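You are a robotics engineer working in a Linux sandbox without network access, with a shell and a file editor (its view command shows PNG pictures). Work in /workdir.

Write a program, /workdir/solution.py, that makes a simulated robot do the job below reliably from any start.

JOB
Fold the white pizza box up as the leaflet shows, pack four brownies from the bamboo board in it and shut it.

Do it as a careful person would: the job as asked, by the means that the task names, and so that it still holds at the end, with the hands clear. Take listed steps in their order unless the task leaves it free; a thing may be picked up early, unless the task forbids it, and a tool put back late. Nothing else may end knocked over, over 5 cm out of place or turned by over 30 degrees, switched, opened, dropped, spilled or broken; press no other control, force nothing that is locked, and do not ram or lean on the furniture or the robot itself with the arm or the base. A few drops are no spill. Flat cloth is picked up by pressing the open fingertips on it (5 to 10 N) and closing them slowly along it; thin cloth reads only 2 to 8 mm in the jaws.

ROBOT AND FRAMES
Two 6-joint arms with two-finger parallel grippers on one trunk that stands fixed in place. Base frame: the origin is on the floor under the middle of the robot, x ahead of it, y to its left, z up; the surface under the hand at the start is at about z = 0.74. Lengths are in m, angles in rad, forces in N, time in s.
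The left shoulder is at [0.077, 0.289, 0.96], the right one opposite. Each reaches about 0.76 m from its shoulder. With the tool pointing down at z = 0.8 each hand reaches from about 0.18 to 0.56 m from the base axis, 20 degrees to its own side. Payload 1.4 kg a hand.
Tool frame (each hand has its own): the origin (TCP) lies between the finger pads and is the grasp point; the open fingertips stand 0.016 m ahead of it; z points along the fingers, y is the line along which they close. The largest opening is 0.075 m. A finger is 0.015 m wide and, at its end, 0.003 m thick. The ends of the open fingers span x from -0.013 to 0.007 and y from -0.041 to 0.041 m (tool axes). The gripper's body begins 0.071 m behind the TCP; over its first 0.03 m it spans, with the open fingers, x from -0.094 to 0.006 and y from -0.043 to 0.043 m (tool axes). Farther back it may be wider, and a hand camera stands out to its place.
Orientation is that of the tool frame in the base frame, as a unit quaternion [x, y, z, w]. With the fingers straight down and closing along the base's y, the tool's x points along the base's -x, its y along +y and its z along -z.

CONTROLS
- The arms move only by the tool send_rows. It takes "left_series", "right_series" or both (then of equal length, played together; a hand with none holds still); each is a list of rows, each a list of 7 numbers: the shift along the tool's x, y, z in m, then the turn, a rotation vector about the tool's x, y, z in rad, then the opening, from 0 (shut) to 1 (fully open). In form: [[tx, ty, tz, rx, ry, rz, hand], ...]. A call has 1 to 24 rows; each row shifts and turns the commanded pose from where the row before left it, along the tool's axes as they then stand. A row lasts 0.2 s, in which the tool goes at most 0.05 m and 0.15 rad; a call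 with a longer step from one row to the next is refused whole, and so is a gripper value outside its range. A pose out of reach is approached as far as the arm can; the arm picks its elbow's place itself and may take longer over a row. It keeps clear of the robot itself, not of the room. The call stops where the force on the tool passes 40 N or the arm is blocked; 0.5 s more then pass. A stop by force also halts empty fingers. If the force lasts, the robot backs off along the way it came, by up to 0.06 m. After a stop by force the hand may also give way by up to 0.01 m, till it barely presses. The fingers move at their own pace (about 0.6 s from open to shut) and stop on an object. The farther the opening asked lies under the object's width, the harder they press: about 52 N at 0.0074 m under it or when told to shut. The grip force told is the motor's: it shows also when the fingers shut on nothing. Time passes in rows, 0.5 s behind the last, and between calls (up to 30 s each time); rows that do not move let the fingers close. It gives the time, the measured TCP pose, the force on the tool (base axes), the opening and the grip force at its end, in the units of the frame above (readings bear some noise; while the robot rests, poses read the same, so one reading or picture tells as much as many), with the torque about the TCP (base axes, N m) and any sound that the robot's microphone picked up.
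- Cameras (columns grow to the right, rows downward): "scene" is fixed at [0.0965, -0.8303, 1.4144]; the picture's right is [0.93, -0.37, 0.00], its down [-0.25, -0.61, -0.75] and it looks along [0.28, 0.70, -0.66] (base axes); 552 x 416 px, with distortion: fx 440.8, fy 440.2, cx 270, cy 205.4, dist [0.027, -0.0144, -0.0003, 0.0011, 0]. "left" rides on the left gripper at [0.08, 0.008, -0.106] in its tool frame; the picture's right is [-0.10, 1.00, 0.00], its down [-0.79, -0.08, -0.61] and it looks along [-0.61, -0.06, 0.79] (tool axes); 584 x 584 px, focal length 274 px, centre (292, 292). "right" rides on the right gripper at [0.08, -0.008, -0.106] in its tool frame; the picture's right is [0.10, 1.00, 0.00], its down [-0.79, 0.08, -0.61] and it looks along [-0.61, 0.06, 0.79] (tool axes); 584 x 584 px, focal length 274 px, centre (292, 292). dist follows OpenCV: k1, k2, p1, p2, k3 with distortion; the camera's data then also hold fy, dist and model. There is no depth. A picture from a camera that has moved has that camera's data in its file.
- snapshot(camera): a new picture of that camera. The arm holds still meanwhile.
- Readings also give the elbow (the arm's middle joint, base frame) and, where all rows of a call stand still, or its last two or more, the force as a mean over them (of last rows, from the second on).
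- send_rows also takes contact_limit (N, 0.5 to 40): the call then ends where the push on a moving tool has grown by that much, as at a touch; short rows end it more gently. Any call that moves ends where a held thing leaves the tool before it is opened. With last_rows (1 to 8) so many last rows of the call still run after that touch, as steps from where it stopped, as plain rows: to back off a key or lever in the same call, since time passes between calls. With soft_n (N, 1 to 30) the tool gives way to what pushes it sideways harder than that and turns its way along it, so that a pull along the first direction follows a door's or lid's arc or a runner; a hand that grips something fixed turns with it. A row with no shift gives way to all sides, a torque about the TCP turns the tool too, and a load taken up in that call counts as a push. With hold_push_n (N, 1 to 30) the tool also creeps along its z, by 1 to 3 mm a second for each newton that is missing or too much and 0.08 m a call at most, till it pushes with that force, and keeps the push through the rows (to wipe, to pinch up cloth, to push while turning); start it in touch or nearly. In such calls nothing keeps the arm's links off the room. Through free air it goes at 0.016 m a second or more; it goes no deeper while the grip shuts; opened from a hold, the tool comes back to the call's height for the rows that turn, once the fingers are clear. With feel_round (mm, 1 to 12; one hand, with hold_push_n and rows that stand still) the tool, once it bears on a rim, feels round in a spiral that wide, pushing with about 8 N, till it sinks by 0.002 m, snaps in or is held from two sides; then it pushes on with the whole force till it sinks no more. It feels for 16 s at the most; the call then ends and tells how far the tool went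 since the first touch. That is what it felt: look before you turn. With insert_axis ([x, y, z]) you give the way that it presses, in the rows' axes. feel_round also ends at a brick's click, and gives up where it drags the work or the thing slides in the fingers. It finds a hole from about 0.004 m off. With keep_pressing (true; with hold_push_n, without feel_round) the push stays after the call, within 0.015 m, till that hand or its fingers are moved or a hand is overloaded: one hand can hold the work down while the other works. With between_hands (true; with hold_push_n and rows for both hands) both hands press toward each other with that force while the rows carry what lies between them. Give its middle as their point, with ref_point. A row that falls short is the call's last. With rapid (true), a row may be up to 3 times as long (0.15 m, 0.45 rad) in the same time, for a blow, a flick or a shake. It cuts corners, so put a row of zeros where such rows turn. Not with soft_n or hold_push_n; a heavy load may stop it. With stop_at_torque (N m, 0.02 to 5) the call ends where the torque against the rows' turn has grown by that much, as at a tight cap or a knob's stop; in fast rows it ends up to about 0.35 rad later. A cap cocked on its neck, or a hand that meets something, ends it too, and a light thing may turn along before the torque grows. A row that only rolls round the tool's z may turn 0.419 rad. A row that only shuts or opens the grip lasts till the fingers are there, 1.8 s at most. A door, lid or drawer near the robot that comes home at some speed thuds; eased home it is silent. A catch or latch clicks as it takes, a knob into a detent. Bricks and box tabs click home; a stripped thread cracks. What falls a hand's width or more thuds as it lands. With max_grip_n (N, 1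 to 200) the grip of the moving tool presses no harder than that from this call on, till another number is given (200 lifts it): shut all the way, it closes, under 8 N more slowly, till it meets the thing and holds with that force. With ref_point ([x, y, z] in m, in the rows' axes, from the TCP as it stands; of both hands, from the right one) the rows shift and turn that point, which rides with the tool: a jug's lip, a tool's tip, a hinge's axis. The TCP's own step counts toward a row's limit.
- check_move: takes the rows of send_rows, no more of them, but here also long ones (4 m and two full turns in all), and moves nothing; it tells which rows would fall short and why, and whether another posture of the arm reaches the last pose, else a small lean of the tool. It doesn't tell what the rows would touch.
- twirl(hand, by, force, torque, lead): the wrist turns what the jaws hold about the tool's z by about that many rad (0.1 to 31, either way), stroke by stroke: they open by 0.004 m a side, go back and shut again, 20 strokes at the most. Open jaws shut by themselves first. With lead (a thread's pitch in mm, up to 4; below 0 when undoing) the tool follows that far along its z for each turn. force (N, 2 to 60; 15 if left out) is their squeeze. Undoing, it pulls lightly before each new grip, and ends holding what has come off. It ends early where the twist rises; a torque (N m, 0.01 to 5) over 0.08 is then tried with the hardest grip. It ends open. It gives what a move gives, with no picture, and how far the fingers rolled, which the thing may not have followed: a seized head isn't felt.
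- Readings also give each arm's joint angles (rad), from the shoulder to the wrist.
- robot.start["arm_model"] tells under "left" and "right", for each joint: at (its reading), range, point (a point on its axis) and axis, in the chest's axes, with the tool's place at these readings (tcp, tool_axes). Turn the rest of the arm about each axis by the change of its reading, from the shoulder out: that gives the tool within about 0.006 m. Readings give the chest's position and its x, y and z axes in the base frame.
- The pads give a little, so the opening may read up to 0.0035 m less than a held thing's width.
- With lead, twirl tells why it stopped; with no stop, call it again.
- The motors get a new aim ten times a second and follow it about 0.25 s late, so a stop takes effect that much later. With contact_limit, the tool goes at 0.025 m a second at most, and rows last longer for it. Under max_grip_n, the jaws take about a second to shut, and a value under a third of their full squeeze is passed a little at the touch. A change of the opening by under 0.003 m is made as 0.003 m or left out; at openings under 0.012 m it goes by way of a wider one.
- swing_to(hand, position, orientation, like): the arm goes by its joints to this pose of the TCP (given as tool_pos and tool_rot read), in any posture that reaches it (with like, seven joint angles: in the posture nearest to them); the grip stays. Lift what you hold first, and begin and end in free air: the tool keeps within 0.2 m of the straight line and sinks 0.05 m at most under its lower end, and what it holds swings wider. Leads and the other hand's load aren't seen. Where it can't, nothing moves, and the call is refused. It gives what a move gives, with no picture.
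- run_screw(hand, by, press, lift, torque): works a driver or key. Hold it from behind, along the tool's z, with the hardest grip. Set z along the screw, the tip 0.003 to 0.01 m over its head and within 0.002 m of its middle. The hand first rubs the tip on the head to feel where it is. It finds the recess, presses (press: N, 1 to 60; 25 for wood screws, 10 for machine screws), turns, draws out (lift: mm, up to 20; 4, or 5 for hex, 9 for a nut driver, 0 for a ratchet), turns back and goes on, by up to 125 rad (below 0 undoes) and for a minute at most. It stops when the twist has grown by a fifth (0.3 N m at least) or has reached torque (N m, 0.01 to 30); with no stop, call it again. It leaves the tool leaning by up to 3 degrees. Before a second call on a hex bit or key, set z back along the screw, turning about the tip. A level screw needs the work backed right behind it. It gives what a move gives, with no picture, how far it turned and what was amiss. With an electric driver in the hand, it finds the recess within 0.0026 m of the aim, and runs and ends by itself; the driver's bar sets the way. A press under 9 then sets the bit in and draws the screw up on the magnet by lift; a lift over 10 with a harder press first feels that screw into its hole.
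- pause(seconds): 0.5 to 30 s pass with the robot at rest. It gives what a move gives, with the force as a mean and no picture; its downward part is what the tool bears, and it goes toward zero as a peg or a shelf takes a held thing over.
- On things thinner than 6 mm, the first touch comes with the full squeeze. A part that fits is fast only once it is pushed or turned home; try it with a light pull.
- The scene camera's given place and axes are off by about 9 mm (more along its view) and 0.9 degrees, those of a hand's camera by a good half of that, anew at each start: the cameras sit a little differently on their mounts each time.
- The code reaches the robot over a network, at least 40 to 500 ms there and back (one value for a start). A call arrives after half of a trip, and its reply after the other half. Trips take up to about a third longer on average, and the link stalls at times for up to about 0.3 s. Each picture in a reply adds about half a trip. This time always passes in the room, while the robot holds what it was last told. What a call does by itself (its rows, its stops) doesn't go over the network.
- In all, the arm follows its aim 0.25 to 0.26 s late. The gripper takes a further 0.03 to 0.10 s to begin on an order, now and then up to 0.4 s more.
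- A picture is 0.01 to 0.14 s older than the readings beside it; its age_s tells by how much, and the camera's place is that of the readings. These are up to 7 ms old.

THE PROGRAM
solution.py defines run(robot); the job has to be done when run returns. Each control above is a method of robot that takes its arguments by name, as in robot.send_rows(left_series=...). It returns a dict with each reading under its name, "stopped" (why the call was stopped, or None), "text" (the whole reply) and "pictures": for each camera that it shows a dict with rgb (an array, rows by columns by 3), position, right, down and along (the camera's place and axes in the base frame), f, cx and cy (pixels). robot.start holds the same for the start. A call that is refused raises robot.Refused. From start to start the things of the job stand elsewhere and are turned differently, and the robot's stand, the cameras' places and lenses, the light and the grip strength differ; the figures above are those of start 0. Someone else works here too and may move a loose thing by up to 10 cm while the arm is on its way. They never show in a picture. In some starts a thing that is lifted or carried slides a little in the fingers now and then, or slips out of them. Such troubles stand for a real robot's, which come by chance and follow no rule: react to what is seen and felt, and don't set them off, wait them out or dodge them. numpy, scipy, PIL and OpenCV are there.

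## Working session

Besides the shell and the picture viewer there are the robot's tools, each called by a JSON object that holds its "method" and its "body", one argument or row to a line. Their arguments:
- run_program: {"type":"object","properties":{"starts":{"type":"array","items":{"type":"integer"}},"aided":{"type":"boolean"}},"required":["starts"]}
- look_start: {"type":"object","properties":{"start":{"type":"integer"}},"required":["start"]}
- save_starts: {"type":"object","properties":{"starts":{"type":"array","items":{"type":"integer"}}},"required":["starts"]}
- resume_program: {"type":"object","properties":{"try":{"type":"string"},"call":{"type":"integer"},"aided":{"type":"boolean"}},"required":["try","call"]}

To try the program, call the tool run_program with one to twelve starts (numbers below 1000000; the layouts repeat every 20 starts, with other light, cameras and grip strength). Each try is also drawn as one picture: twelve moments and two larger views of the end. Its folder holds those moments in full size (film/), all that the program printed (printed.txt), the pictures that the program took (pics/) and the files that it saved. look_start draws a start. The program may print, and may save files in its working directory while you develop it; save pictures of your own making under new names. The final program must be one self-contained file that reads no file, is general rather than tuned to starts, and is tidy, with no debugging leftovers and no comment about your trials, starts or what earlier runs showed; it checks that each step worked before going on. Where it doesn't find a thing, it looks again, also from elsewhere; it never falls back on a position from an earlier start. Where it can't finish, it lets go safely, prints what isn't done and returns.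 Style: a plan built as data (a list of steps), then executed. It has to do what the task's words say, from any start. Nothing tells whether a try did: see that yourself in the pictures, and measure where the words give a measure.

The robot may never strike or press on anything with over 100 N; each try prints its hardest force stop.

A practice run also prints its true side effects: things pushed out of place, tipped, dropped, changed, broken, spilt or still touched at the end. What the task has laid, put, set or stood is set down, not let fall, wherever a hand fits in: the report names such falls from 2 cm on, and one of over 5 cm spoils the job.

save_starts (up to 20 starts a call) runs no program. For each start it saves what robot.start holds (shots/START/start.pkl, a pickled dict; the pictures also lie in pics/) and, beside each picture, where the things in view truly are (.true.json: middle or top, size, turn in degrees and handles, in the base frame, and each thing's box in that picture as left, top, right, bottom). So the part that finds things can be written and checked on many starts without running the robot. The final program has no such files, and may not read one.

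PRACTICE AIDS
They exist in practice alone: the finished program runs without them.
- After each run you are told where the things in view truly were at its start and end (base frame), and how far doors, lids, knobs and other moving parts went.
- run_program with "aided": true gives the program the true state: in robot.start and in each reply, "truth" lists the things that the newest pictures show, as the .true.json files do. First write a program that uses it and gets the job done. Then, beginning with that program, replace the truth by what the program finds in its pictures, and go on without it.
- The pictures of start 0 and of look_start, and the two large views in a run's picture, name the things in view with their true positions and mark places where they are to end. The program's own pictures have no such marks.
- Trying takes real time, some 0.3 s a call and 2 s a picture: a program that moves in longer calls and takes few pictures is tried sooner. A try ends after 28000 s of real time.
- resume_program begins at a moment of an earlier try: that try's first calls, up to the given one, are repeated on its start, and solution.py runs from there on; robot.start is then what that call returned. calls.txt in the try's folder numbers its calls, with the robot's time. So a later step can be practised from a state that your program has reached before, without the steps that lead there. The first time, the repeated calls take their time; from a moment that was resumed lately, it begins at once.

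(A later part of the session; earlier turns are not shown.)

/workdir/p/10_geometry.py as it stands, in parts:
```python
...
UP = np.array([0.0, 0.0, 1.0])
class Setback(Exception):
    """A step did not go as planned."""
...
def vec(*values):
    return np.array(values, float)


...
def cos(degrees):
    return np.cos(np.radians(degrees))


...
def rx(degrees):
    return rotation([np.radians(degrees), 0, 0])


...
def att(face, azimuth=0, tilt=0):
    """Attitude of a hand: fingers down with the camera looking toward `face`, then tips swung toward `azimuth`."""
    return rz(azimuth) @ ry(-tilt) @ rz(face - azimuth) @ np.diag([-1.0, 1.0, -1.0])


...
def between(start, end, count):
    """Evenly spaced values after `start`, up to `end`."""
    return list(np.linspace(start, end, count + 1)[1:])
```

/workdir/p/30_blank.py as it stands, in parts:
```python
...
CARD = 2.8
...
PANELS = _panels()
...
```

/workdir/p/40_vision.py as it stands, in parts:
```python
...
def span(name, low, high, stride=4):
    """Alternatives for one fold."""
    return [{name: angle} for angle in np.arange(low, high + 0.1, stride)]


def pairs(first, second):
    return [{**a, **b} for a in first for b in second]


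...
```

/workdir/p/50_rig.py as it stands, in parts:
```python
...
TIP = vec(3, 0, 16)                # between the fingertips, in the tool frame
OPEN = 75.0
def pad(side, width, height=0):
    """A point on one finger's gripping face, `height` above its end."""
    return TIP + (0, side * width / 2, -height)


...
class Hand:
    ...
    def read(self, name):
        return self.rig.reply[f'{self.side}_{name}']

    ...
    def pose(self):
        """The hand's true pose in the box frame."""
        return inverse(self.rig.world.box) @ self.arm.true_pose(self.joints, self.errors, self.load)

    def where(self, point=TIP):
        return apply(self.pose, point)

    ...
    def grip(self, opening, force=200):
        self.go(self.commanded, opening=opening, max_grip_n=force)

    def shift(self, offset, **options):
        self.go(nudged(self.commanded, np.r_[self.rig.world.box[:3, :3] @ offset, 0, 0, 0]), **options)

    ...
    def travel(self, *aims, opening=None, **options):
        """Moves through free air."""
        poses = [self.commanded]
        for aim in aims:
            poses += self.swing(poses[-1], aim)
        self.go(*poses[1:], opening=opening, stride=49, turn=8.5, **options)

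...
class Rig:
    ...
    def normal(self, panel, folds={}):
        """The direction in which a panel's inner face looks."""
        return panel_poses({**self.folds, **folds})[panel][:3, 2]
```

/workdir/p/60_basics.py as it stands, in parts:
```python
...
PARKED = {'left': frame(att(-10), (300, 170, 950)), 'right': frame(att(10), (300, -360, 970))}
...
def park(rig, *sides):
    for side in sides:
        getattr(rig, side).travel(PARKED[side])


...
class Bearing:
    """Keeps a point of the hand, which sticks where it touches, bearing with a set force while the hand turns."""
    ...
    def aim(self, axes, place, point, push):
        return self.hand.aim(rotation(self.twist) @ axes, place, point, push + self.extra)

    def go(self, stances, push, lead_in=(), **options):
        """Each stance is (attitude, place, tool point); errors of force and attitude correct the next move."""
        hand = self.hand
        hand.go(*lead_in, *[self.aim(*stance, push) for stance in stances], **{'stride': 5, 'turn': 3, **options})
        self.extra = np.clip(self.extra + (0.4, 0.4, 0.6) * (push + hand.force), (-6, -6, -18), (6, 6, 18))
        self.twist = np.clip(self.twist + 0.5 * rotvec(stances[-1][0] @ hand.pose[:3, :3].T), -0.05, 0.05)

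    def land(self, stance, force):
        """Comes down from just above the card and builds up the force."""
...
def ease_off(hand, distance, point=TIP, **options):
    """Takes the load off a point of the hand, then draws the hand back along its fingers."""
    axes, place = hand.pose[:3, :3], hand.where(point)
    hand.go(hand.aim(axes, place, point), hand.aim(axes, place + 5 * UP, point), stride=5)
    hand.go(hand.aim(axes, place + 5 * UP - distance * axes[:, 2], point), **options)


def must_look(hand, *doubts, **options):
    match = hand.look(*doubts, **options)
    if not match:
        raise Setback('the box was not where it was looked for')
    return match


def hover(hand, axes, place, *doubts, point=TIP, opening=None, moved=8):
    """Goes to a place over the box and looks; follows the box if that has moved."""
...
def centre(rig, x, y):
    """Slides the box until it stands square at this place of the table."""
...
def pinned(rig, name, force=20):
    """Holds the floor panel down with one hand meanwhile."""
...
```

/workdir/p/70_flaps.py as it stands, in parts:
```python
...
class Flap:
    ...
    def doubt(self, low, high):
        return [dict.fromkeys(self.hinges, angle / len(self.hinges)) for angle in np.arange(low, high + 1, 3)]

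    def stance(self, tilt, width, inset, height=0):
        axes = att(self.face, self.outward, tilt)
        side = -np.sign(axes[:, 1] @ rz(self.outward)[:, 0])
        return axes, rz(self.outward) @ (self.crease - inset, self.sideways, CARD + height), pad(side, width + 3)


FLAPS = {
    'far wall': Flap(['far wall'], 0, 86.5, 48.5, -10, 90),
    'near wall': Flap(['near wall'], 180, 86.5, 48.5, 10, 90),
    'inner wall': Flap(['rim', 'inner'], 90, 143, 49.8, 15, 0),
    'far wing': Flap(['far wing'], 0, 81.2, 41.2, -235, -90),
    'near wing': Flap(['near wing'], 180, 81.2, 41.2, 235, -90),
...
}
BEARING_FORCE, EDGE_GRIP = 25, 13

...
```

{"method": "run_program", "body": {
  "starts": [1,3,8],
  "aided": true
}}

```text
start 1: the program ran to its end; ended at 285 s after 166 calls; force stops 0; side effects: none; picture: runs/057_start1/film.png
truly, at the start (base frame, m): white pizza box middle [0.383, -0.185, 0.741], turned -172.0 degrees; brownie middle [0.425, 0.077, 0.762], turned -86.0 degrees; white pizza box inside top [0.384, -0.187, 0.743], turned -172.0 degrees; brownie middle [0.338, 0.162, 0.762], turned -84.0 degrees; brownie middle [0.423, 0.163, 0.762], turned -93.0 degrees; brownie middle [0.339, 0.077, 0.762], turned -91.0 degrees; white pizza box front wall middle [0.367, -0.07, 0.741], turned to -0.0 degrees (shut 90.0, open 0.0); white pizza box right front ear middle [0.257, -0.085, 0.741], turned to -0.0 degrees (shut 90.0, open 0.0); white pizza box wall top middle [0.363, -0.043, 0.741], turned to -0.0 degrees (shut 90.0, open 0.0); white pizza box right side middle [0.274, -0.201, 0.741], turned to 0.0 degrees (shut 90.0, open 0.0); white pizza box inner wall middle [0.359, -0.017, 0.741], turned to 0.0 degrees (shut 90.0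, open 0.0); bamboo board middle [0.381, 0.12, 0.746], turned -88.0 degrees; white pizza box left front ear middle [0.476, -0.053, 0.741], turned to -0.0 degrees (shut 90.0, open 0.0); white pizza box left side middle [0.493, -0.169, 0.741], turned to 0.0 degrees (shut 90.0, open 0.0); white pizza box back wall middle [0.4, -0.3, 0.741], turned to -0.0 degrees (shut 90.0, open 0.0); white pizza box right back ear middle [0.291, -0.315, 0.741], turned to 0.0 degrees (shut 90.0, open 0.0)
truly, at the end (base frame, m): white pizza box middle [0.378, -0.196, 0.742], turned -176.0 degrees; brownie middle [0.425, 0.077, 0.762], turned -86.0 degrees; white pizza box inside top [0.378, -0.198, 0.743], turned -176.0 degrees; brownie middle [0.338, 0.162, 0.762], turned -84.0 degrees; brownie middle [0.423, 0.163, 0.762], turned -93.0 degrees; brownie middle [0.339, 0.077, 0.762], turned -91.0 degrees; white pizza box left side middle [0.479, -0.189, 0.761], turned to 53.3 degrees (shut 90.0, open 0.0); white pizza box left back ear middle [0.487, -0.304, 0.761], turned to 0.2 degrees (shut 90.0, open 0.0); white pizza box left front ear middle [0.47, -0.072, 0.761], turned to 0.1 degrees (shut 90.0, open 0.0); white pizza box back wall middle [0.386, -0.311, 0.742], turned to -0.0 degrees (shut 90.0, open 0.0); white pizza box front wall middle [0.37, -0.08, 0.742], turned to 0.0 degrees (shut 90.0, open 0.0); pizza box leaflet middle [0.693, -0.157, 0.873], turned -95.0 degrees; white pizza box wall top middle [0.368, -0.053, 0.742], turned to -0.0 degrees (shut 90.0, open 0.0); white pizza box right side middle [0.277, -0.203, 0.761], turned to 52.3 degrees (shut 90.0, open 0.0); white pizza box inner wall middle [0.366, -0.026, 0.742], turned to -0.0 degrees (shut 90.0, open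 0.0); bamboo board middle [0.381, 0.12, 0.746], turned -88.0 degrees
truly, parts that move: white pizza box front wall turns from 90 (shut) to 0 (open) degrees: -0 at the start, -0 to 0.4 on the way, 0 at the end; white pizza box right front ear turns from 90 (shut) to 0 (open) degrees: -0 at the start, -0 to -0 on the way, -0 at the end; white pizza box wall top turns from 90 (shut) to 0 (open) degrees: -0 at the start, -0 to -0 on the way, -0 at the end; white pizza box right side turns from 90 (shut) to 0 (open) degrees: 0 at the start, 0 to 103.4 on the way, 52.3 at the end; white pizza box inner wall turns from 90 (shut) to 0 (open) degrees: 0 at the start, 0 to 0 on the way, -0 at the end; white pizza box left front ear turns from 90 (shut) to 0 (open) degrees: -0 at the start, -0 to 0.1 on the way, 0.1 at the end; white pizza box left side turns from 90 (shut) to 0 (open) degrees: 0 at the start, 0 to 104.4 on the way, 53.3 at the end; white pizza box back wall turns from 90 (shut) to 0 (open) degrees: -0 at the start, -0.2 to 0.6 on the way, -0 at the end

start 3: the program ran to its end; ended at 276 s after 167 calls; force stops 0; side effects: none; picture: runs/057_start3/film.png
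truly, at the start (base frame, m): white pizza box middle [0.383, -0.2, 0.741], turned -172.0 degrees; brownie middle [0.343, 0.173, 0.762], turned -86.0 degrees; white pizza box inside top [0.383, -0.202, 0.743], turned -172.0 degrees; brownie middle [0.428, 0.172, 0.762], turned -95.0 degrees; brownie middle [0.427, 0.086, 0.762], turned -88.0 degrees; brownie middle [0.341, 0.088, 0.762], turned -93.0 degrees; bamboo board middle [0.385, 0.13, 0.746], turned -90.0 degrees; white pizza box right side middle [0.273, -0.215, 0.741], turned to 0.0 degrees (shut 90.0, open 0.0); white pizza box right front ear middle [0.258, -0.099, 0.741], turned to -0.0 degrees (shut 90.0, open 0.0); white pizza box front wall middle [0.367, -0.086, 0.741], turned to -0.0 degrees (shut 90.0, open 0.0); white pizza box wall top middle [0.364, -0.058, 0.741], turned to -0.0 degrees (shut 90.0, open 0.0); white pizza box inner wall middle [0.36, -0.032, 0.741], turned to 0.0 degrees (shut 90.0, open 0.0); white pizza box right back ear middle [0.289, -0.329, 0.741], turned to 0.0 degrees (shut 90.0, open 0.0); white pizza box back wall middle [0.399, -0.315, 0.741], turned to -0.0 degrees (shut 90.0, open 0.0); white pizza box left side middle [0.493, -0.185, 0.741], turned to 0.0 degrees (shut 90.0, open 0.0); white pizza box left front ear middle [0.477, -0.069, 0.741], turned to -0.0 degrees (shut 90.0, open 0.0)
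truly, at the end (base frame, m): white pizza box middle [0.377, -0.207, 0.742], turned -176.0 degrees; brownie middle [0.343, 0.173, 0.762], turned -86.0 degrees; white pizza box inside top [0.377, -0.209, 0.743], turned -176.0 degrees; brownie middle [0.428, 0.172, 0.762], turned -95.0 degrees; brownie middle [0.427, 0.086, 0.762], turned -88.0 degrees; brownie middle [0.341, 0.088, 0.762], turned -93.0 degrees; white pizza box left side middle [0.478, -0.2, 0.761], turned to 51.8 degrees (shut 90.0, open 0.0); white pizza box left back ear middle [0.486, -0.315, 0.76], turned to 0.2 degrees (shut 90.0, open 0.0); white pizza box left front ear middle [0.469, -0.083, 0.76], turned to 0.3 degrees (shut 90.0, open 0.0); white pizza box back wall middle [0.385, -0.323, 0.741], turned to -0.0 degrees (shut 90.0, open 0.0); white pizza box front wall middle [0.368, -0.092, 0.742], turned to 0.1 degrees (shut 90.0, open 0.0); pizza box leaflet middle [0.692, -0.19, 0.873], turned -83.0 degrees; white pizza box wall top middle [0.366, -0.064, 0.742], turned to -0.0 degrees (shut 90.0, open 0.0); bamboo board middle [0.385, 0.13, 0.746], turned -90.0 degrees; white pizza box inner wall middle [0.364, -0.038, 0.742], turned to -0.0 degrees (shut 90.0, open 0.0); white pizza box right side middle [0.275, -0.215, 0.76], turned to 49.6 degrees (shut 90.0, open 0.0)
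truly, parts that move: white pizza box right side turns from 90 (shut) to 0 (open) degrees: 0 at the start, 0 to 102.4 on the way, 49.6 at the end; white pizza box right front ear turns from 90 (shut) to 0 (open) degrees: -0 at the start, -0 to -0 on the way, -0 at the end; white pizza box front wall turns from 90 (shut) to 0 (open) degrees: -0 at the start, -0 to 0.3 on the way, 0.1 at the end; white pizza box wall top turns from 90 (shut) to 0 (open) degrees: -0 at the start, -0 to -0 on the way, -0 at the end; white pizza box inner wall turns from 90 (shut) to 0 (open) degrees: 0 at the start, 0 to 0 on the way, -0 at the end; white pizza box right back ear turns from 90 (shut) to 0 (open) degrees: 0 at the start, 0 to 0 on the way, 0 at the end; white pizza box back wall turns from 90 (shut) to 0 (open) degrees: -0 at the start, -0.5 to 0.8 on the way, -0 at the end; white pizza box left side turns from 90 (shut) to 0 (open) degrees: 0 at the start, 0 to 104.1 on the way, 51.8 at the end

start 8: the program ran to its end; ended at 301 s after 164 calls; force stops 0; side effects: none; picture: runs/057_start8/film.png
truly, at the start (base frame, m): white pizza box middle [0.376, -0.173, 0.741], turned -176.0 degrees; brownie middle [0.345, 0.077, 0.762], turned -82.0 degrees; white pizza box inside top [0.376, -0.175, 0.743], turned -176.0 degrees; brownie middle [0.415, 0.176, 0.762], turned -84.0 degrees; brownie middle [0.331, 0.161, 0.762], turned -75.0 degrees; brownie middle [0.43, 0.091, 0.762], turned -77.0 degrees; white pizza box front wall middle [0.368, -0.058, 0.741], turned to -0.0 degrees (shut 90.0, open 0.0); white pizza box right front ear middle [0.258, -0.064, 0.741], turned to -0.0 degrees (shut 90.0, open 0.0); white pizza box wall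 top middle [0.366, -0.031, 0.741], turned to -0.0 degrees (shut 90.0, open 0.0); white pizza box right side middle [0.266, -0.181, 0.741], turned to 0.0 degrees (shut 90.0, open 0.0); white pizza box inner wall middle [0.364, -0.004, 0.741], turned to 0.0 degrees (shut 90.0, open 0.0); bamboo board middle [0.381, 0.126, 0.746], turned -79.0 degrees; white pizza box left front ear middle [0.478, -0.048, 0.741], turned to -0.0 degrees (shut 90.0, open 0.0); white pizza box left side middle [0.487, -0.166, 0.741], turned to 0.0 degrees (shut 90.0, open 0.0); white pizza box back wall middle [0.384, -0.289, 0.741], turned to -0.0 degrees (shut 90.0, open 0.0); white pizza box right back ear middle [0.274, -0.296, 0.741], turned to 0.0 degrees (shut 90.0, open 0.0)
truly, at the end (base frame, m): white pizza box middle [0.371, -0.197, 0.742], turned -176.0 degrees; brownie middle [0.345, 0.077, 0.762], turned -82.0 degrees; white pizza box inside top [0.371, -0.198, 0.743], turned -176.0 degrees; brownie middle [0.415, 0.176, 0.762], turned -84.0 degrees; brownie middle [0.331, 0.161, 0.762], turned -75.0 degrees; brownie middle [0.43, 0.091, 0.762], turned -77.0 degrees; white pizza box left side middle [0.471, -0.189, 0.761], turned to 54.7 degrees (shut 90.0, open 0.0); white pizza box left back ear middle [0.48, -0.304, 0.761], turned to 0.1 degrees (shut 90.0, open 0.0); white pizza box left front ear middle [0.462, -0.072, 0.761], turned to 0.2 degrees (shut 90.0, open 0.0); white pizza box back wall middle [0.38, -0.312, 0.742], turned to 0.1 degrees (shut 90.0, open 0.0); white pizza box front wall middle [0.362, -0.081, 0.742], turned to 0.1 degrees (shut 90.0, open 0.0); pizza box leaflet middle [0.688, -0.164, 0.873], turned -96.0 degrees; white pizza box wall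 top middle [0.36, -0.054, 0.742], turned to -0.0 degrees (shut 90.0, open 0.0); bamboo board middle [0.381, 0.126, 0.746], turned -79.0 degrees; white pizza box right side middle [0.271, -0.204, 0.761], turned to 55.7 degrees (shut 90.0, open 0.0); white pizza box inner wall middle [0.358, -0.027, 0.742], turned to 0.0 degrees (shut 90.0, open 0.0)
truly, parts that move: white pizza box front wall turns from 90 (shut) to 0 (open) degrees: -0 at the start, -0 to 0.3 on the way, 0.1 at the end; white pizza box right front ear turns from 90 (shut) to 0 (open) degrees: -0 at the start, -0 to -0 on the way, -0 at the end; white pizza box wall top turns from 90 (shut) to 0 (open) degrees: -0 at the start, -0 to -0 on the way, -0 at the end; white pizza box right side turns from 90 (shut) to 0 (open) degrees: 0 at the start, 0 to 106.6 on the way, 55.7 at the end; white pizza box inner wall turns from 90 (shut) to 0 (open) degrees: 0 at the start, 0 to 0 on the way, 0 at the end; white pizza box left front ear turns from 90 (shut) to 0 (open) degrees: -0 at the start, -0 to 0.2 on the way, 0.2 at the end; white pizza box left side turns from 90 (shut) to 0 (open) degrees: 0 at the start, 0 to 104.4 on the way, 54.7 at the end; white pizza box back wall turns from 90 (shut) to 0 (open) degrees: -0 at the start, -0.4 to 0.7 on the way, 0.1 at the end
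```

```bash
cd /workdir; grep -v 'land:' runs/057_start8/log.txt | cut -c1-130 | sed -n 4,100p; for k in 1 3; do echo; grep -E 'roll_edge|grip:|==|close|SETB|FAIL' runs/057_start$k/log.txt | cut -c1-110 | awk 'NR%1==0' | grep -E 'N=|F=|==' | sed 's/e(.*) F(/F(/' ; done
```

```text
== centre 385 -200 @33 t56
35 look R 288/294 s0 d(1,1,-0) sd(0.9,0.9,0.2)  | 
39 slide R(0,-27,3) e(-3,1,-0) r(1,1,1) F(-3,5,16) w75 g0 | box=(380,-185)3
40 slide R(5,-42,3) e(-3,0,0) r(1,0,1) F(-2,5,15) w75 g0 | box=(385,-196)2
41 ease_off:slide R(5,-42,8) e(0,0,0) r(0,0,0) F(0,-1,-1) w75 g0 | box=(385,-197)2
42 ease_off:slide R(5,-42,68) e(-1,0,-0) r(0,0,0) F(2,0,-1) w75 g0 | 
44 look R 297/297 s2 d(1,4,2) sd(0.9,0.9,0.2)  | 
== raise_flap near wall @44 t0
46 look R 225/226 s0 d(0,1,0) sd(0.9,1.2,0.2)  | 
47 raise_fla R(-72,-11,17) e(0,-1,0) r(0,0,-0) F(-1,-1,2) w68 g0 | 
48 look R 178/186 s0 d(0,0,-0) sd(0.8,1.0,0.2)  | 
52 grip:raise_fla R(-73,-11,2) e(-2,-1,-1) r(0,0,1) F(1,-3,26) w58 g5 | box=(382,-196)2
53 roll_edge R(-82,-13,1) e(-5,-2,-1) r(0,1,1) F(-5,0,17) w42 g0 | N=17 box=(383,-196)2
54 roll_edge R(-87,-13,13) e(0,0,0) r(0,0,0) F(1,0,-1) w54 g0 | box=(385,-197)2
55 raise_fla R(-72,-11,53) e(-1,-1,0) r(0,0,-0) F(1,0,-0) w65 g0 | 
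57 look R 224/224 s0 d(-1,-1,0) sd(1.0,1.2,0.2)  | 
58 raise_fla R(-71,-11,18) e(0,-1,1) r(0,0,-0) F(0,-1,0) w68 g0 | 
59 look R 175/181 s0 d(0,1,-0) sd(0.9,1.0,0.2)  | 
63 grip:raise_fla R(-68,-9,3) e(3,1,0) r(0,-1,0) F(2,-2,24) w54 g12 | box=(384,-196)2
64 roll_edge R(-84,-12,4) e(-9,-2,1) r(0,2,0) F(-5,-2,17) w43 g16 | N=57 box=(389,-196)2
65 roll_edge R(-87,-11,14) e(0,1,0) r(0,0,-0) F(3,1,-2) w55 g0 | N=25 box=(391,-195)2
66 raise_fla R(-72,-10,54) e(-1,0,1) r(0,0,0) F(1,0,-1) w65 g0 | 
68 look R 220/220 s1 d(6,0,-1) sd(1.0,1.2,0.2)  | 
69 raise_fla R(-80,-10,17) e(-1,0,0) r(0,0,0) F(-1,-1,1) w58 g0 | 
70 look R 171/177 s0 d(0,0,-0) sd(0.9,1.0,0.2)  | 
76 grip:raise_fla R(-75,-9,2) e(3,1,-0) r(0,-1,0) F(2,-1,22) w47 g8 | box=(390,-195)2
77 roll_edge R(-91,-12,6) e(-10,-3,3) r(0,2,0) F(-5,1,23) w40 g10 | N=66
78 roll_edge R(-92,-12,14) e(-1,0,0) r(0,0,-0) F(-2,-1,-1) w53 g0 | N=32 box=(393,-195)2
79 raise_fla R(-80,-11,53) e(-2,-1,0) r(0,0,0) F(1,0,0) w65 g0 | 
81 look R 215/222 s0 d(2,0,0) sd(1.0,1.2,0.2)  | 
82 raise_fla R(-79,-8,18) e(0,2,2) r(0,0,-0) F(-1,0,1) w55 g0 | 
83 look R 174/185 s0 d(0,1,-0) sd(0.9,1.0,0.2)  | 
88 grip:raise_fla R(-74,-10,3) e(5,0,-0) r(0,-1,0) F(1,-2,24) w44 g7 | N=34 box=(392,-194)2
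89 roll_edge R(-78,-11,-2) e(1,-1,-5) r(0,0,1) F(-4,-1,13) w17 g0 | N=107
90 roll_edge R(-87,-10,12) e(0,1,0) r(0,0,-0) F(2,1,-1) w29 g2 | N=86 box=(390,-195)2t2
91 raise_fla R(-79,-10,54) e(0,0,1) r(0,0,-0) F(3,2,-0) w65 g0 | N=56 box=(389,-195)2
93 look R 158/164 s1 d(-4,-1,1) sd(1.0,1.2,0.2)  | 
94 raise_fla R(-78,-10,18) e(0,0,1) r(0,0,-0) F(-1,0,2) w41 g0 | 
95 look R 120/123 s0 d(0,0,0) sd(0.9,1.1,0.2)  | 
100 grip:raise_fla R(-67,-8,3) e(12,2,0) r(0,-2,1) F(3,-2,18) w3 g12 | N=87 box=(387,-193)2
101 close_upr R(-84,-8,2) e(-6,2,-1) r(1,2,0) F(-1,2,19) w32 g0 | N=56
102 close_upr R(-87,-9,2) e(-8,1,-0) r(1,2,0) F(-3,1,23) w23 g0 | N=64 box=(386,-193)2
103 close_upr R(-85,-8,3) e(-7,2,-0) r(1,2,0) F(0,-1,18) w12 g1 | N=78
104 close_upr R(-82,-10,3) e(1,0,1) r(0,0,0) F(-1,-2,1) w2 g55 | N=97 box=(392,-195)2
105 close_upr R(-80,-9,8) e(2,1,1) r(0,-1,-0) F(-1,1,3) w2 g28 | F=2 N=104 bk=1 box=(394,-195)2t2
106 close_upr R(-81,-10,9) e(2,0,1) r(0,0,-0) F(0,0,-1) w2 g27 | F=1 N=88 bk=0 box=(392,-196)2t2
107 close_upr R(-79,-11,8) e(0,-1,-1) r(0,1,0) F(2,1,-1) w55 g0 | N=56 box=(392,-197)2
108 raise_fla R(-79,-10,53) e(0,0,0) r(0,0,0) F(1,-1,-1) w65 g0 | 
110 look R 148/155 s0 d(3,-1,-0) sd(1.0,1.2,0.2)  | 
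== raise_flap far wall @110 t0
112 look R 212/216 s0 d(0,0,0) sd(1.0,1.2,0.2)  | 
113 raise_fla R(70,-9,17) e(-2,1,0) r(0,0,-0) F(-4,-1,1) w68 g0 | 
114 look R 174/183 s1 d(-1,-1,-0) sd(0.8,1.1,0.2)  | 
119 grip:raise_fla R(75,-10,3) e(4,0,0) r(0,-1,-1) F(-1,0,24) w57 g10 | box=(395,-196)2
120 roll_edge R(86,-6,2) e(6,4,-1) r(1,-1,-0) F(1,-1,22) w44 g15 | F=41 box=(390,-197)2
121 roll_edge R(89,-5,11) e(-1,0,-1) r(0,0,-0) F(0,0,-2) w55 g0 | F=18 box=(388,-197)2
122 raise_fla R(70,-10,53) e(-1,0,-0) r(0,0,0) F(-4,0,0) w65 g0 | 
124 look R 215/215 s0 d(-2,0,1) sd(1.0,1.2,0.2)  | 
125 raise_fla R(73,-9,16) e(1,1,-0) r(0,0,-0) F(0,0,1) w65 g0 | 
126 look R 165/166 s1 d(0,1,0) sd(0.9,1.1,0.2)  | 
130 grip:raise_fla R(68,-12,4) e(-4,-2,1) r(0,1,0) F(-1,-2,24) w58 g11 | box=(388,-196)2
131 roll_edge R(78,-6,1) e(5,5,-2) r(2,-1,0) F(3,-1,17) w42 g16 | F=60 box=(382,-197)3
132 roll_edge R(82,-6,10) e(0,0,-1) r(0,0,-0) F(-1,1,-0) w54 g0 | F=29 box=(380,-197)3
133 raise_fla R(70,-11,52) e(-2,-1,-1) r(0,0,-0) F(-3,-1,-1) w65 g0 | 
135 look R 206/211 s2 d(-8,-1,1) sd(1.0,1.2,0.2)  | 
136 raise_fla R(79,-10,16) e(0,0,-1) r(0,0,-0) F(1,0,-0) w56 g0 | 
137 look R 162/169 s0 d(0,0,0) sd(0.9,1.1,0.2)  | 
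141 grip:raise_fla R(76,-11,3) e(-3,-1,0) r(0,1,0) F(0,0,25) w48 g8 | box=(381,-196)3
142 roll_edge R(84,-9,2) e(4,3,-1) r(1,0,0) F(0,-1,21) w37 g9 | F=73 box=(380,-197)3
143 roll_edge R(87,-8,11) e(0,0,-1) r(0,0,-0) F(0,-1,-1) w50 g0 | F=36 box=(380,-196)3
144 raise_fla R(77,-11,52) e(-1,-1,-1) r(0,0,-0) F(-4,-1,0) w66 g0 | 
146 look R 197/213 s0 d(-1,1,0) sd(1.0,1.2,0.2)  | 
147 raise_fla R(76,-10,18) e(-3,0,1) r(0,0,-0) F(-2,-1,1) w54 g0 | 
148 look R 141/159 s0 d(0,0,0) sd(0.9,1.1,0.2)  | 
153 grip:raise_fla R(61,-13,5) e(-17,-3,2) r(-1,4,-1) F(0,0,28) w15 g6 | F=75 box=(380,-196)3
154 close_upr R(82,-10,3) e(4,0,0) r(0,0,0) F(2,1,19) w32 g1 | F=57
155 close_upr R(79,-11,3) e(0,-1,0) r(0,0,-0) F(-2,-1,18) w22 g3 | F=70
156 close_upr R(83,-9,3) e(4,1,1) r(0,-1,-0) F(2,0,18) w12 g2 | F=82
157 close_upr R(82,-11,4) e(0,-1,1) r(0,1,-0) F(4,2,-0) w2 g55 | F=97 box=(377,-198)3
158 close_upr R(79,-11,7) e(-3,-1,0) r(0,1,0) F(1,0,2) w2 g27 | F=104 box=(375,-199)4t1
159 close_upr R(81,-10,9) e(-2,0,1) r(0,1,0) F(-3,-1,1) w2 g27 | F=87 box=(375,-196)4t2
160 close_upr R(81,-8,9) e(1,2,-0) r(0,0,0) F(-2,-1,0) w55 g0 | F=55 box=(371,-197)4
161 raise_fla R(78,-10,54) e(-1,0,1) r(0,0,-0) F(2,2,-1) w65 g0 | 
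163 look R 146/146 s1 d(-8,-1,1) sd(1.0,1.3,0.2)  | 
== end @163 t0
    

== survey @0 t0
== centre 385 -200 @33 t52
== raise_flap near wall @55 t0
66 roll_edge R(-84,-11,5) F(-7,1,19) w52 g6 | N=49 box=(388,-196)3
67 roll_edge R(-87,-10,14) F(1,0,-2) w64 g0 | N=22 box=(392,-196)3
78 roll_edge R(-79,-9,2) F(-1,0,20) w42 g4 | N=62 box=(398,-194)3
79 roll_edge R(-84,-9,13) F(2,0,-0) w53 g0 | N=31 box=(402,-194)3
90 roll_edge R(-89,-10,5) F(-4,0,18) w37 g13 | N=74 box=(402,-193)3
91 roll_edge R(-92,-9,13) F(2,0,-0) w50 g0 | N=35 box=(401,-193)3
101 grip:raise_fla R(-76,-9,2) F(1,-1,23) w44 g8 | N=36 box=(400,-193)3
102 close_upr R(-86,-9,3) F(-1,-1,15) w33 g6 | N=49 box=(401,-192)3
103 close_upr R(-88,-8,2) F(-2,0,21) w26 g5 | N=58
104 close_upr R(-85,-8,3) F(0,0,21) w16 g7 | N=71
105 close_upr R(-81,-10,4) F(-2,-1,1) w3 g28 | N=96 box=(405,-194)3
106 close_upr R(-79,-9,8) F(-3,0,3) w3 g29 | F=2 N=103 bk=1 box=(408,-194)2t2
107 close_upr R(-82,-10,9) F(1,2,-2) w3 g28 | F=1 N=88 box=(404,-195)2t2
108 close_upr R(-82,-9,10) F(1,1,-1) w55 g0 | N=53 bk=0 box=(407,-196)2
== raise_flap far wall @111 t0
122 roll_edge R(87,-6,4) F(5,-2,19) w44 g9 | F=42 box=(405,-196)2
123 roll_edge R(87,-6,12) F(0,0,-1) w56 g0 | F=19 box=(402,-196)2
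134 roll_edge R(75,-7,1) F(3,-3,17) w41 g16 | F=61 N=52 box=(394,-196)3
135 roll_edge R(79,-7,13) F(1,0,-1) w53 g0 | F=31 box=(389,-196)4
145 roll_edge R(81,-8,3) F(2,-1,17) w36 g11 | F=74 box=(386,-196)3
146 roll_edge R(82,-8,12) F(0,0,-2) w49 g0 | F=37 box=(384,-196)4
155 grip:raise_fla R(71,-12,3) F(-2,0,24) w44 g5 | F=38 box=(384,-195)4
156 close_upr R(82,-10,3) F(2,1,18) w33 g4 | F=56
157 close_upr R(81,-11,2) F(-2,0,17) w23 g3 | F=66
158 close_upr R(83,-10,3) F(1,-1,18) w13 g3 | F=78
159 close_upr R(82,-10,4) F(2,0,3) w2 g36 | F=97 box=(383,-196)4
160 close_upr R(78,-12,7) F(3,2,1) w3 g27 | F=104 box=(379,-197)4t1
161 close_upr R(79,-12,8) F(-3,-1,1) w3 g24 | F=87 box=(380,-195)4t2
162 close_upr R(79,-11,9) F(-2,1,-0) w55 g0 | F=53 box=(378,-196)4
== end @165 t0

== survey @0 t0
== centre 385 -200 @33 t50
== raise_flap near wall @56 t0
66 roll_edge R(-67,-8,-6) F(0,-3,9) w23 g0 | N=17 box=(386,-206)3
78 roll_edge R(-83,-11,3) F(-4,-1,20) w43 g4 | N=57 box=(394,-205)2
79 roll_edge R(-88,-11,12) F(1,0,-0) w55 g0 | N=29 box=(394,-206)2
89 grip:raise_fla R(-78,-9,2) F(0,-1,25) w42 g12 | N=30
90 roll_edge R(-89,-10,5) F(3,2,23) w38 g12 | N=70
91 roll_edge R(-91,-11,12) F(1,-1,-0) w51 g0 | N=34
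101 grip:raise_fla R(-78,-12,2) F(0,-3,24) w44 g12 | N=36 box=(393,-205)2
102 close_upr R(-85,-11,2) F(-1,1,21) w38 g6 | N=46
103 close_upr R(-84,-11,3) F(0,-1,20) w23 g4 | N=65 box=(392,-205)2
104 close_upr R(-85,-9,3) F(0,1,16) w14 g4 | N=75 box=(393,-204)2
105 close_upr R(-81,-11,5) F(-2,0,1) w2 g33 | F=1 N=95 box=(398,-204)2t1
106 close_upr R(-79,-11,9) F(-3,1,3) w3 g29 | F=2 N=102 bk=1 box=(400,-205)2t2
107 close_upr R(-80,-11,9) F(3,0,-2) w2 g28 | N=87 box=(399,-206)3t2
108 close_upr R(-78,-12,10) F(0,0,-0) w55 g0 | F=1 N=50 bk=0 box=(402,-206)2
== raise_flap far wall @111 t0
121 roll_edge R(83,-8,3) F(5,0,16) w47 g6 | F=44 box=(401,-206)2
122 roll_edge R(85,-11,12) F(0,0,-1) w59 g0 | F=20 box=(396,-207)3
133 roll_edge R(75,-8,1) F(1,0,19) w44 g6 | F=67 box=(393,-207)3
134 roll_edge R(78,-10,12) F(0,1,-1) w56 g0 | F=32 box=(387,-208)3
145 roll_edge R(80,-9,1) F(-1,-1,20) w35 g14 | F=78 box=(384,-208)3
146 roll_edge R(82,-10,11) F(0,0,-1) w47 g0 | F=38 box=(384,-207)3
156 grip:raise_fla R(63,-15,5) F(-2,-1,25) w25 g6 | F=64 box=(385,-207)3
157 close_upr R(79,-11,3) F(1,0,18) w32 g1 | F=58
158 close_upr R(81,-11,3) F(2,1,19) w23 g4 | F=70
159 close_upr R(83,-11,4) F(3,-1,18) w16 g4 | F=78
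160 close_upr R(81,-11,4) F(3,1,-0) w2 g28 | F=96 box=(382,-207)3
161 close_upr R(80,-12,10) F(2,2,2) w2 g28 | F=104 bk=1 box=(381,-207)3t2
162 close_upr R(81,-12,11) F(-3,-1,1) w2 g28 | F=87 bk=0 box=(382,-206)4t2
163 close_upr R(77,-11,11) F(-2,-1,1) w55 g0 | F=52 box=(377,-207)4
== end @166 t0
```

```bash
cd /workdir; python3 - <<'E'
s=open('p/70_flaps.py').read()
a=s.index('BEARING_FORCE, EDGE_GRIP')
s=s[:a]+'''BEARING_FORCE = 25


def roll_edge_up(hand, flap, bearing, tilt, roll=38):
    """Grips the flap's edge and rolls the hand about the bearing fingertip; briskly, for the edge creeps off."""
    hand.grip(0, 8)
    width = hand.width
    place = hand.where(flap.stance(tilt, width, 0)[2]) * (1, 1, 0) + CARD * UP
    stances = [flap.stance(goal, width - 4 * (goal / roll) ** 2, 0) for goal in between(tilt, roll, 8)]
    bearing.go([(axes, place, point) for axes, _, point in stances], -BEARING_FORCE * UP, stride=20, turn=7,
               max_grip_n=13)
    width, axes = hand.width, hand.pose[:3, :3]
    held, opened = (flap.stance(0, gap, 0)[2] for gap in (width, width + 12))
    place = hand.where(held)
    hand.go(hand.aim(axes, place + UP, held), hand.aim(axes, place + 7 * UP, opened), opening=[width + 3, width + 12],
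            stride=12, max_grip_n=200)


def close_upright(hand, flap, bearing, inset):
    """Shuts the jaws on a half raised flap and bends it past upright; tells whether the flap gave."""
    for width in (34, 23, 12):
        bearing.go([flap.stance(0, width, inset)], -20 * UP, opening=width, max_grip_n=14, stride=4)
        if hand.width > width + 8:
            return False
    hand.go(hand.aim(*flap.stance(4, 8, inset - 2), -8 * UP), hand.aim(*flap.stance(8, 3, 4)), opening=0, max_grip_n=25)
    hand.go(hand.aim(*flap.stance(19, 3, 5, 4)))
    hand.go(hand.aim(*flap.stance(0, 3, 4, 5)))
    hand.go(hand.aim(*flap.stance(0, 55, 7, 6)), opening=55, max_grip_n=200)
    return True


def raise_flap(rig, name):
    """Works a flap up stroke by stroke; it springs part of the way back after each."""
    hand, flap = rig.right, FLAPS[name]
    for _ in range(9):
        axes, place, point = flap.stance(0, 65, 12, 62)
        hover(hand, axes, place, flap.doubt(0, 72), point=point, opening=65)
        angle = flap.angle(rig)
        if angle > 45:
            return
        flat, inset = angle < 4, 15 if angle < 25 else 9
        tilt, width = -3.2 if flat else -1, min(OPEN, inset + flap.length * cos(angle) + (4 if flat else 6))
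        hand.go(hand.aim(*flap.stance(tilt, width, inset, 14)), opening=width)
        must_look(hand, moved=2)
        bearing = Bearing(hand)
        bearing.land(flap.stance(tilt, width, inset), BEARING_FORCE)
        if angle < 33 or not close_upright(hand, flap, bearing, inset):
            roll_edge_up(hand, flap, bearing, tilt)
        hand.go(hand.aim(*flap.stance(0, 65, inset, 50)), opening=65)
    raise Setback(f'the {name} did not come up')


def fold_over(hand, flap, inset, way, back):
    """With one fingertip bearing far inside the crease, the other sweeps a raised flap over; by (tilt, width)."""
    axes, place, point = flap.stance(0, OPEN, inset, 65)
    hover(hand, axes, place, point=point, opening=OPEN)
    bearing = Bearing(hand)
    bearing.land(flap.stance(-1, OPEN, inset), 20)
    for leg in np.array_split(np.array(way), len(way) // 3):
        bearing.go([flap.stance(tilt, width - 3, inset) for tilt, width in leg], -20 * UP, opening=leg[:, 1],
                   max_grip_n=30)
    bearing.go([flap.stance(tilt, width - 3, inset) for tilt, width in back], -13 * UP, turn=4,
               opening=[width for _, width in back], max_grip_n=200)
    ease_off(hand, 70)


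'''
open('p/70_flaps.py','w').write(s)

open('p/75_ears.py','w').write('''# ---------------------------------------------------------------- side walls and ears

FIRST_PLACE = (385, -205)
# For each ear: the hand that folds it, its attitude, where the other hand holds the floor, and a safe place nearby.
EARS = {'near back ear': ('right', att(-90, 0, 2), 'far', (att(-90), (-40, -150, 110))),
        'far back ear': ('right', att(-90, -60, 4), 'near', (att(-90), (60, -150, 110))),
        'far front ear': ('right', att(90, 70, 10), 'near', (att(90), (95, -125, 100))),
        'near front ear': ('left', att(-88, -85, 18), 'middle', (att(-88, -85, 18), (-90, 150, 110)))}


def raise_wall(rig, name):
    centre(rig, *FIRST_PLACE)
    raise_flap(rig, name)


class Ear:
    """The moves of a hand around one ear; each is a command and an opening."""

    def __init__(self, rig, name):
        side, self.axes = EARS[name][:2]
        self.rig, self.hand, self.name, self.wall = rig, getattr(rig, side), name, PANELS[name][0]
        self.mirror = vec(1 if 'far' in name else -1, 1 if 'front' in name else -1)
        self.outer = np.sign(self.axes[0, 1]) * self.mirror[0]

    def touch(self, side, width, ear, wall, height, gap=0, lift=0):
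        """One finger, `height` above its end, meets the ear's top edge at these fold angles."""
        folds = {self.name: ear, self.wall: wall}
        place = self.rig.place(self.name, self.mirror * (133, 125.2), folds=folds) + lift * UP
        way = (self.axes.T @ (self.rig.normal(self.name, folds) * (1, 1, 0)))[:2]
        way /= np.linalg.norm(way)
        half = vec(3.5 + 0.39 * height, 1.25 + 0.165 * height)
        point = vec(7 - half[0], side * (width / 2 + half[1])) + way * (half @ np.abs(way) + gap)
        return self.hand.aim(self.axes, place, np.r_[point, 16 - height]), width

    def jaws(self, inside, outside, along):
        """The jaws astride the wall, between these distances from the box's middle."""
        return self.hand.aim(self.axes, np.r_[self.mirror * ((inside + outside) / 2, along), 26]), outside - inside

    def play(self, *moves, stride=9):
        self.hand.go(*[aim for aim, _ in moves], opening=[width for _, width in moves], stride=stride)

    def look(self):
        must_look(self.hand, pairs(span(self.name, 0, 112), span(self.wall, 44, 64)), moved=3)
        return self.rig.folds[self.name], self.rig.folds[self.wall]

    def sweep(self, ear, wall):
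        """Pushes the ear past square with the back of the outer finger."""
        side = self.outer
        self.play(self.touch(side, 40, ear, wall, 28, 8), stride=15)
        self.play(*[self.touch(side, 40, angle, np.interp(angle, (0, 20), (wall, 70)), np.interp(angle, (0, 45), (28, 20)))
                    for angle in (0, 10, 20, 30, 45, 60, 75, 90, 105, 120) if angle > ear - 10])
        self.play(self.touch(side, 40, 95, 65, 20), self.touch(side, 40, 70, 60, 20, 4),
                  self.touch(side, 40, 70, 60, 20, 4, 50))
        self.rig.folds[self.name] = max(ear, 64)

    def crease(self, ear, wall):
        """Draws the ear round with the inner finger and pinches it flat to its wall, so that it rests square."""
        side = -self.outer
        self.play(self.touch(side, 30, ear, wall, 25, 10, 45), self.touch(side, 30, ear, wall, 25, 10), stride=15)
        self.play(*[self.touch(side, width, angle, 65, 25) for width, angle in ((50, 75), (62, 90), (66, 105))
                    if angle > ear], self.jaws(56, 120, 64), self.jaws(66, 112, 55))
        self.play(self.jaws(78, 110, 52), self.jaws(88, 108, 50), self.jaws(92, 106, 50))
        self.hand.grip(8, 14)
        self.play(self.jaws(70, 112, 55), self.jaws(56, 120, 64), self.touch(side, 64, 100, 60, 25),
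                  self.touch(side, 55, 85, 60, 25, 5), self.touch(side, 55, 85, 60, 25, 5, 55), stride=15)
        self.rig.folds[self.name] = 92


def fold_ear(rig, name):
    ear, (pin, nearby) = Ear(rig, name), EARS[name][2:]
    centre(rig, *FIRST_PLACE)
    park(rig, ear.hand.side)
    with pinned(rig, pin):
        over = ear.touch(ear.outer, 40, rig.folds[name], rig.folds[ear.wall], 28, 8, 55)[0]
        ear.hand.travel(ear.hand.aim(*nearby), over, opening=40, max_grip_n=10)
        for _ in range(5):
            angle, wall = ear.look()
            if angle > 80:
                break
            (ear.sweep if angle < 52 else ear.crease)(angle, wall)
        else:
            raise Setback(f'the {name} did not stay folded in')
        ear.hand.travel(ear.hand.aim(*nearby), PARKED[ear.hand.side])


''')

open('p/80_front.py','w').write('''# ---------------------------------------------------------------- the front wall

SECOND_PLACE = (380, -155)


def spring(angle, lever):
    """The force with which a wall's crease resists at this angle and distance from it."""
    return 7 * min(angle, 0.38 * angle + 8) / lever


def curl_inner_wall(rig):
    """Breaks in the rim's two creases while the front wall still lies flat."""
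    flap = FLAPS['inner wall']
    way = [(4, 68), (10, 63), (17, 59), (25, 55), (33, 52), (40, 48), (42, 40), (42, 32), (42, 24), (42, 18), (42, 13),
           (42, 9), (42, 9)]
    centre(rig, *FIRST_PLACE)
    raise_flap(rig, 'inner wall')
    centre(rig, *FIRST_PLACE)
    for _ in range(3):
        fold_over(rig.right, flap, 46, way, [(42, 25), (40, 45), (25, 60), (10, 70), (0, OPEN)])
        rig.folds.update(rim=43, inner=43)
        must_look(rig.right, pairs(span('rim', 20, 64), span('inner', 20, 64)))
        if flap.angle(rig) > 70:
            return
    raise Setback('the inner wall did not curl over')


def raise_front(rig):
    """Hooks a fingertip under the curled rim to lift the front wall, then gets behind it and bends it past upright."""
    hand, axes, sideways = rig.left, att(0, -90, 30), -15
    point = pad(np.sign(axes[1, 1]), OPEN)

    def rim(angle):
        return rig.place('inner', (sideways, 146.5), folds={'front': angle}) + 2.5 * axes[:, 2]

    def face(angle, depth):
        if angle < 60:
            return rig.place('front', (sideways, 139.7), folds={'front': angle}) + depth * axes[:, 2]
        return rig.place('front', (sideways, 139.7 - depth), folds={'front': angle})

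    def near(place, ahead=0, above=0):
        return hand.aim(axes, place + (0, ahead, above), point)

    def lifting(place, angle, inward, lever=50):
        return hand.aim(axes, place, point, rx(angle) @ (0, -inward, spring(angle, lever)))

    def by_rim(start):
        hand.go(near(rim(start), 8, 3))
        hand.go(near(rim(start), 8, -1.5), near(rim(start), -1, -1.5), lifting(rim(start) - (0, 1, 1), 0, 4), stride=3)
        hand.go(*[lifting(rim(angle), angle, 4) for angle in between(start, 50, 10)], stride=5)
        hand.go(*[near(rim(angle), ahead) for angle, ahead in ((40, 4), (30, 10), (20, 15))], near(rim(20), 15, 30))
        rig.folds['front'] = max(start, 20)

    def by_face(start):
        depth = min(13, face(start, 0)[2] - 3)
        hand.go(near(face(start, depth), 15), near(face(start, depth)), stride=8)
        hand.go(*[lifting(face(angle, depth), angle, 1.5) for angle in np.linspace(start, 55, 7)],
                *[lifting(face(angle, depth), angle, 1.5, 40) for angle in (65, 75, 85, 95, 105)], stride=4)
        hand.go(*[near(face(angle, depth)) for angle in (90, 75, 60, 50)], near(face(50, depth), 15),
                near(face(50, depth), 15, 50))
        rig.folds['front'] = 45

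    centre(rig, *FIRST_PLACE)
    with pinned(rig, 'middle', 25):
        hand.travel(near(rim(rig.folds['front']), 10, 70), opening=OPEN, max_grip_n=200)
        for _ in range(6):
            hand.go(near(rim(rig.folds['front']), 15, 30))
            must_look(hand, span('front', 0, 60, 3), moved=3)
            if rig.folds['front'] > 33:
                break
            (by_rim if rig.folds['front'] < 12 else by_face)(rig.folds['front'])
        else:
            raise Setback('the front wall did not come up')
        hand.shift(50 * UP)
        park(rig, 'left')


def near_wall_grip(hand, width, inset, height=0, force=0):
    axes = att(-90, -90, 20)
    return hand.aim(axes, vec(inset - 86.5, 25, CARD + height), pad(np.sign(axes[0, 1]), width), -force * UP)


def hold_near_wall(hand):
    hand.travel(near_wall_grip(hand, 50, 5, 75), opening=50, max_grip_n=200)
    hand.go(near_wall_grip(hand, 50, 5, 45))
    must_look(hand)
    hand.go(near_wall_grip(hand, 50, 5, 3), stride=15)
    way = ((42, 5), (34, 4), (26, 4), (18, 3), (10, 2), (3, 1.4))
    hand.go(*[near_wall_grip(hand, width, inset, 2) for width, inset in way], opening=[42, 34, 26, 18, 10, 0],
            max_grip_n=20)
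    hand.grip(0, 20)
    hand.go(near_wall_grip(hand, 3, 1.4, 0, 8))


def release_near_wall(hand):
    hand.go(near_wall_grip(hand, 3, 1.4, 3), near_wall_grip(hand, 24, 12, 4), opening=[0, 24], max_grip_n=200)
    hand.go(near_wall_grip(hand, 24, 12, 85), stride=20)


def press_back_ears(rig):
    """The right hand stands the far wall up by its back ear and bears on both back ears, which holds both walls."""
    hand, axes, width, start = rig.right, att(-90, 90, 42), 60, rig.folds['far wall']
    point = vec(-13.5, np.sign(axes[0, 1]) * (width / 2 + 10.2), -4)

    def on_ear(angle, height=0, force=0):
        place = rig.place('far back ear', (127.5, -135.2), -1.4, {'far wall': angle})
        return hand.aim(axes, vec(place[0], -90, place[2] + height), point, -force * UP)

    hand.travel(on_ear(start, 40), opening=width, max_grip_n=200)
    must_look(hand, moved=3)
    hand.go(on_ear(start, 10), on_ear(start), stride=8)
    hand.go(*[on_ear(angle, 0, 5 + 0.15 * (angle - start)) for angle in [start, *between(start, 90, 8), 90]], stride=4)
    hand.go(hand.aim(axes, vec(0, -90, 42), point * (1, 0, 1), -28 * UP), stride=5)
    rig.folds.update({'far wall': 90, 'near wall': 90})


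ROLLING = att(0, 0, 22)


def roll_inner_wall(rig):
    """The left hand stands the front wall up, and its inner finger draws the inner wall down over the ears."""
    hand, side, sideways, start = rig.left, np.sign(ROLLING[1, 1]), -30, rig.folds['front']

    def behind(angle, gap=0, height=0, loaded=False):
        corner = max((rig.place(panel, (sideways, v), folds={'front': angle})
                      for panel, v in (('front', 139.7), ('rim', 146.5))), key=lambda place: place[1])
        push = rx(angle) @ (0, -2, spring(angle, 50)) * loaded
        return hand.aim(ROLLING, corner + (0, gap, height), pad(side, OPEN, 5), push)

    def roll(*way, **options):
        hand.go(*[hand.aim(rx(-tilt) @ ROLLING, vec(sideways, 93, height), pad(side, width), vec(0, -inward, -down))
                  for height, tilt, width, inward, down in way], opening=[leg[2] for leg in way], stride=5, turn=4,
                **options)

    hand.travel(behind(start, 6, 80), opening=OPEN, max_grip_n=200)
    must_look(hand, moved=3)
    hand.go(behind(start, 6), behind(start), stride=12)
    hand.go(*[behind(angle, loaded=True) for angle in [*np.linspace(start, 90, 10), 90]], stride=5)
    roll((40, 10, 75, 7, 1.5), (40, 25, 75, 7, 1.5), (40, 40, 75, 7, 1.5))
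    roll((40, 40, 62, 7, 1.5), (40, 40, 52, 7, 1.5), (40, 40, 52, 7, 1.5), max_grip_n=30)
    roll((40, 30, 49, 7, 1.5), (40, 20, 46, 6, 2))
    roll((40, 10, 44, 5, 3), (39, 0, 42, 4, 4))
    roll((30, 0, 37, 3, 5), (22, 0, 29, 3, 5))
    roll((16, 0, 20, 2, 5), (14, 0, 15, 2, 5))
    roll((13, 0, 9, 1, 3), (13, 0, 9, 1, 3), max_grip_n=12)
    hand.grip(0, 12)
    rig.folds.update(front=90, rim=90, inner=90)


def seat_tabs(rig):
    """The right hand leaves the ears and presses on the rim until the tabs click home."""
    hand, axes, clicks = rig.right, att(-70, 145, 15), rig.clicks
    way = [hand.aim(axes, vec(95, -40, 85)), hand.aim(axes, vec(85, 40, 78))]

    def on_rim(height, force=0):
        return hand.aim(axes, vec(66, 86.5, height), TIP, -force * UP)

    hand.go(hand.aim(hand.pose[:3, :3], hand.where()), hand.aim(hand.pose[:3, :3], hand.where() + 8 * UP), stride=5)
    hand.shift((0, -10, 45))
    hand.travel(*way, on_rim(72), opening=0, max_grip_n=10)
    must_look(hand, moved=3)
    hand.go(on_rim(58), on_rim(53), stride=5)
    for force in (6, 12, 18, 24, 30):
        hand.go(on_rim(52 - force / 12, force), stride=3)
    hand.go(on_rim(52), on_rim(58), stride=4)
    hand.go(on_rim(80))
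    hand.travel(*way[::-1])


def lock_front(rig):
    centre(rig, *SECOND_PLACE)
    park(rig, 'right')
    hold_near_wall(rig.left)
    press_back_ears(rig)
    release_near_wall(rig.left)
    roll_inner_wall(rig)
    seat_tabs(rig)
    park(rig, 'right')
    rig.left.grip(22)
    rig.left.go(front_grip(rig.left, 0, 70), opening=30, stride=15)
    must_look(rig.left)


def front_grip(hand, tilt=0, height=0, force=0):
    """Astride the front wall, with the box tipped forward about its front edge by `tilt`."""
    edge, tipped = vec(0, 92.9, 0), rx(-tilt)
    return hand.aim(tipped @ ROLLING, edge + tipped @ (vec(-30, 88.1, 15 + height) - edge), TIP, -force * UP)


''')
E
./b "(fold_ear,'near back ear'),(fold_ear,'far back ear'),(fold_ear,'far front ear'),(fold_ear,'near front ear'),(curl_inner_wall,),(raise_front,),(lock_front,)" 057_start8 163
```

```text
resume 057_start8 163
```

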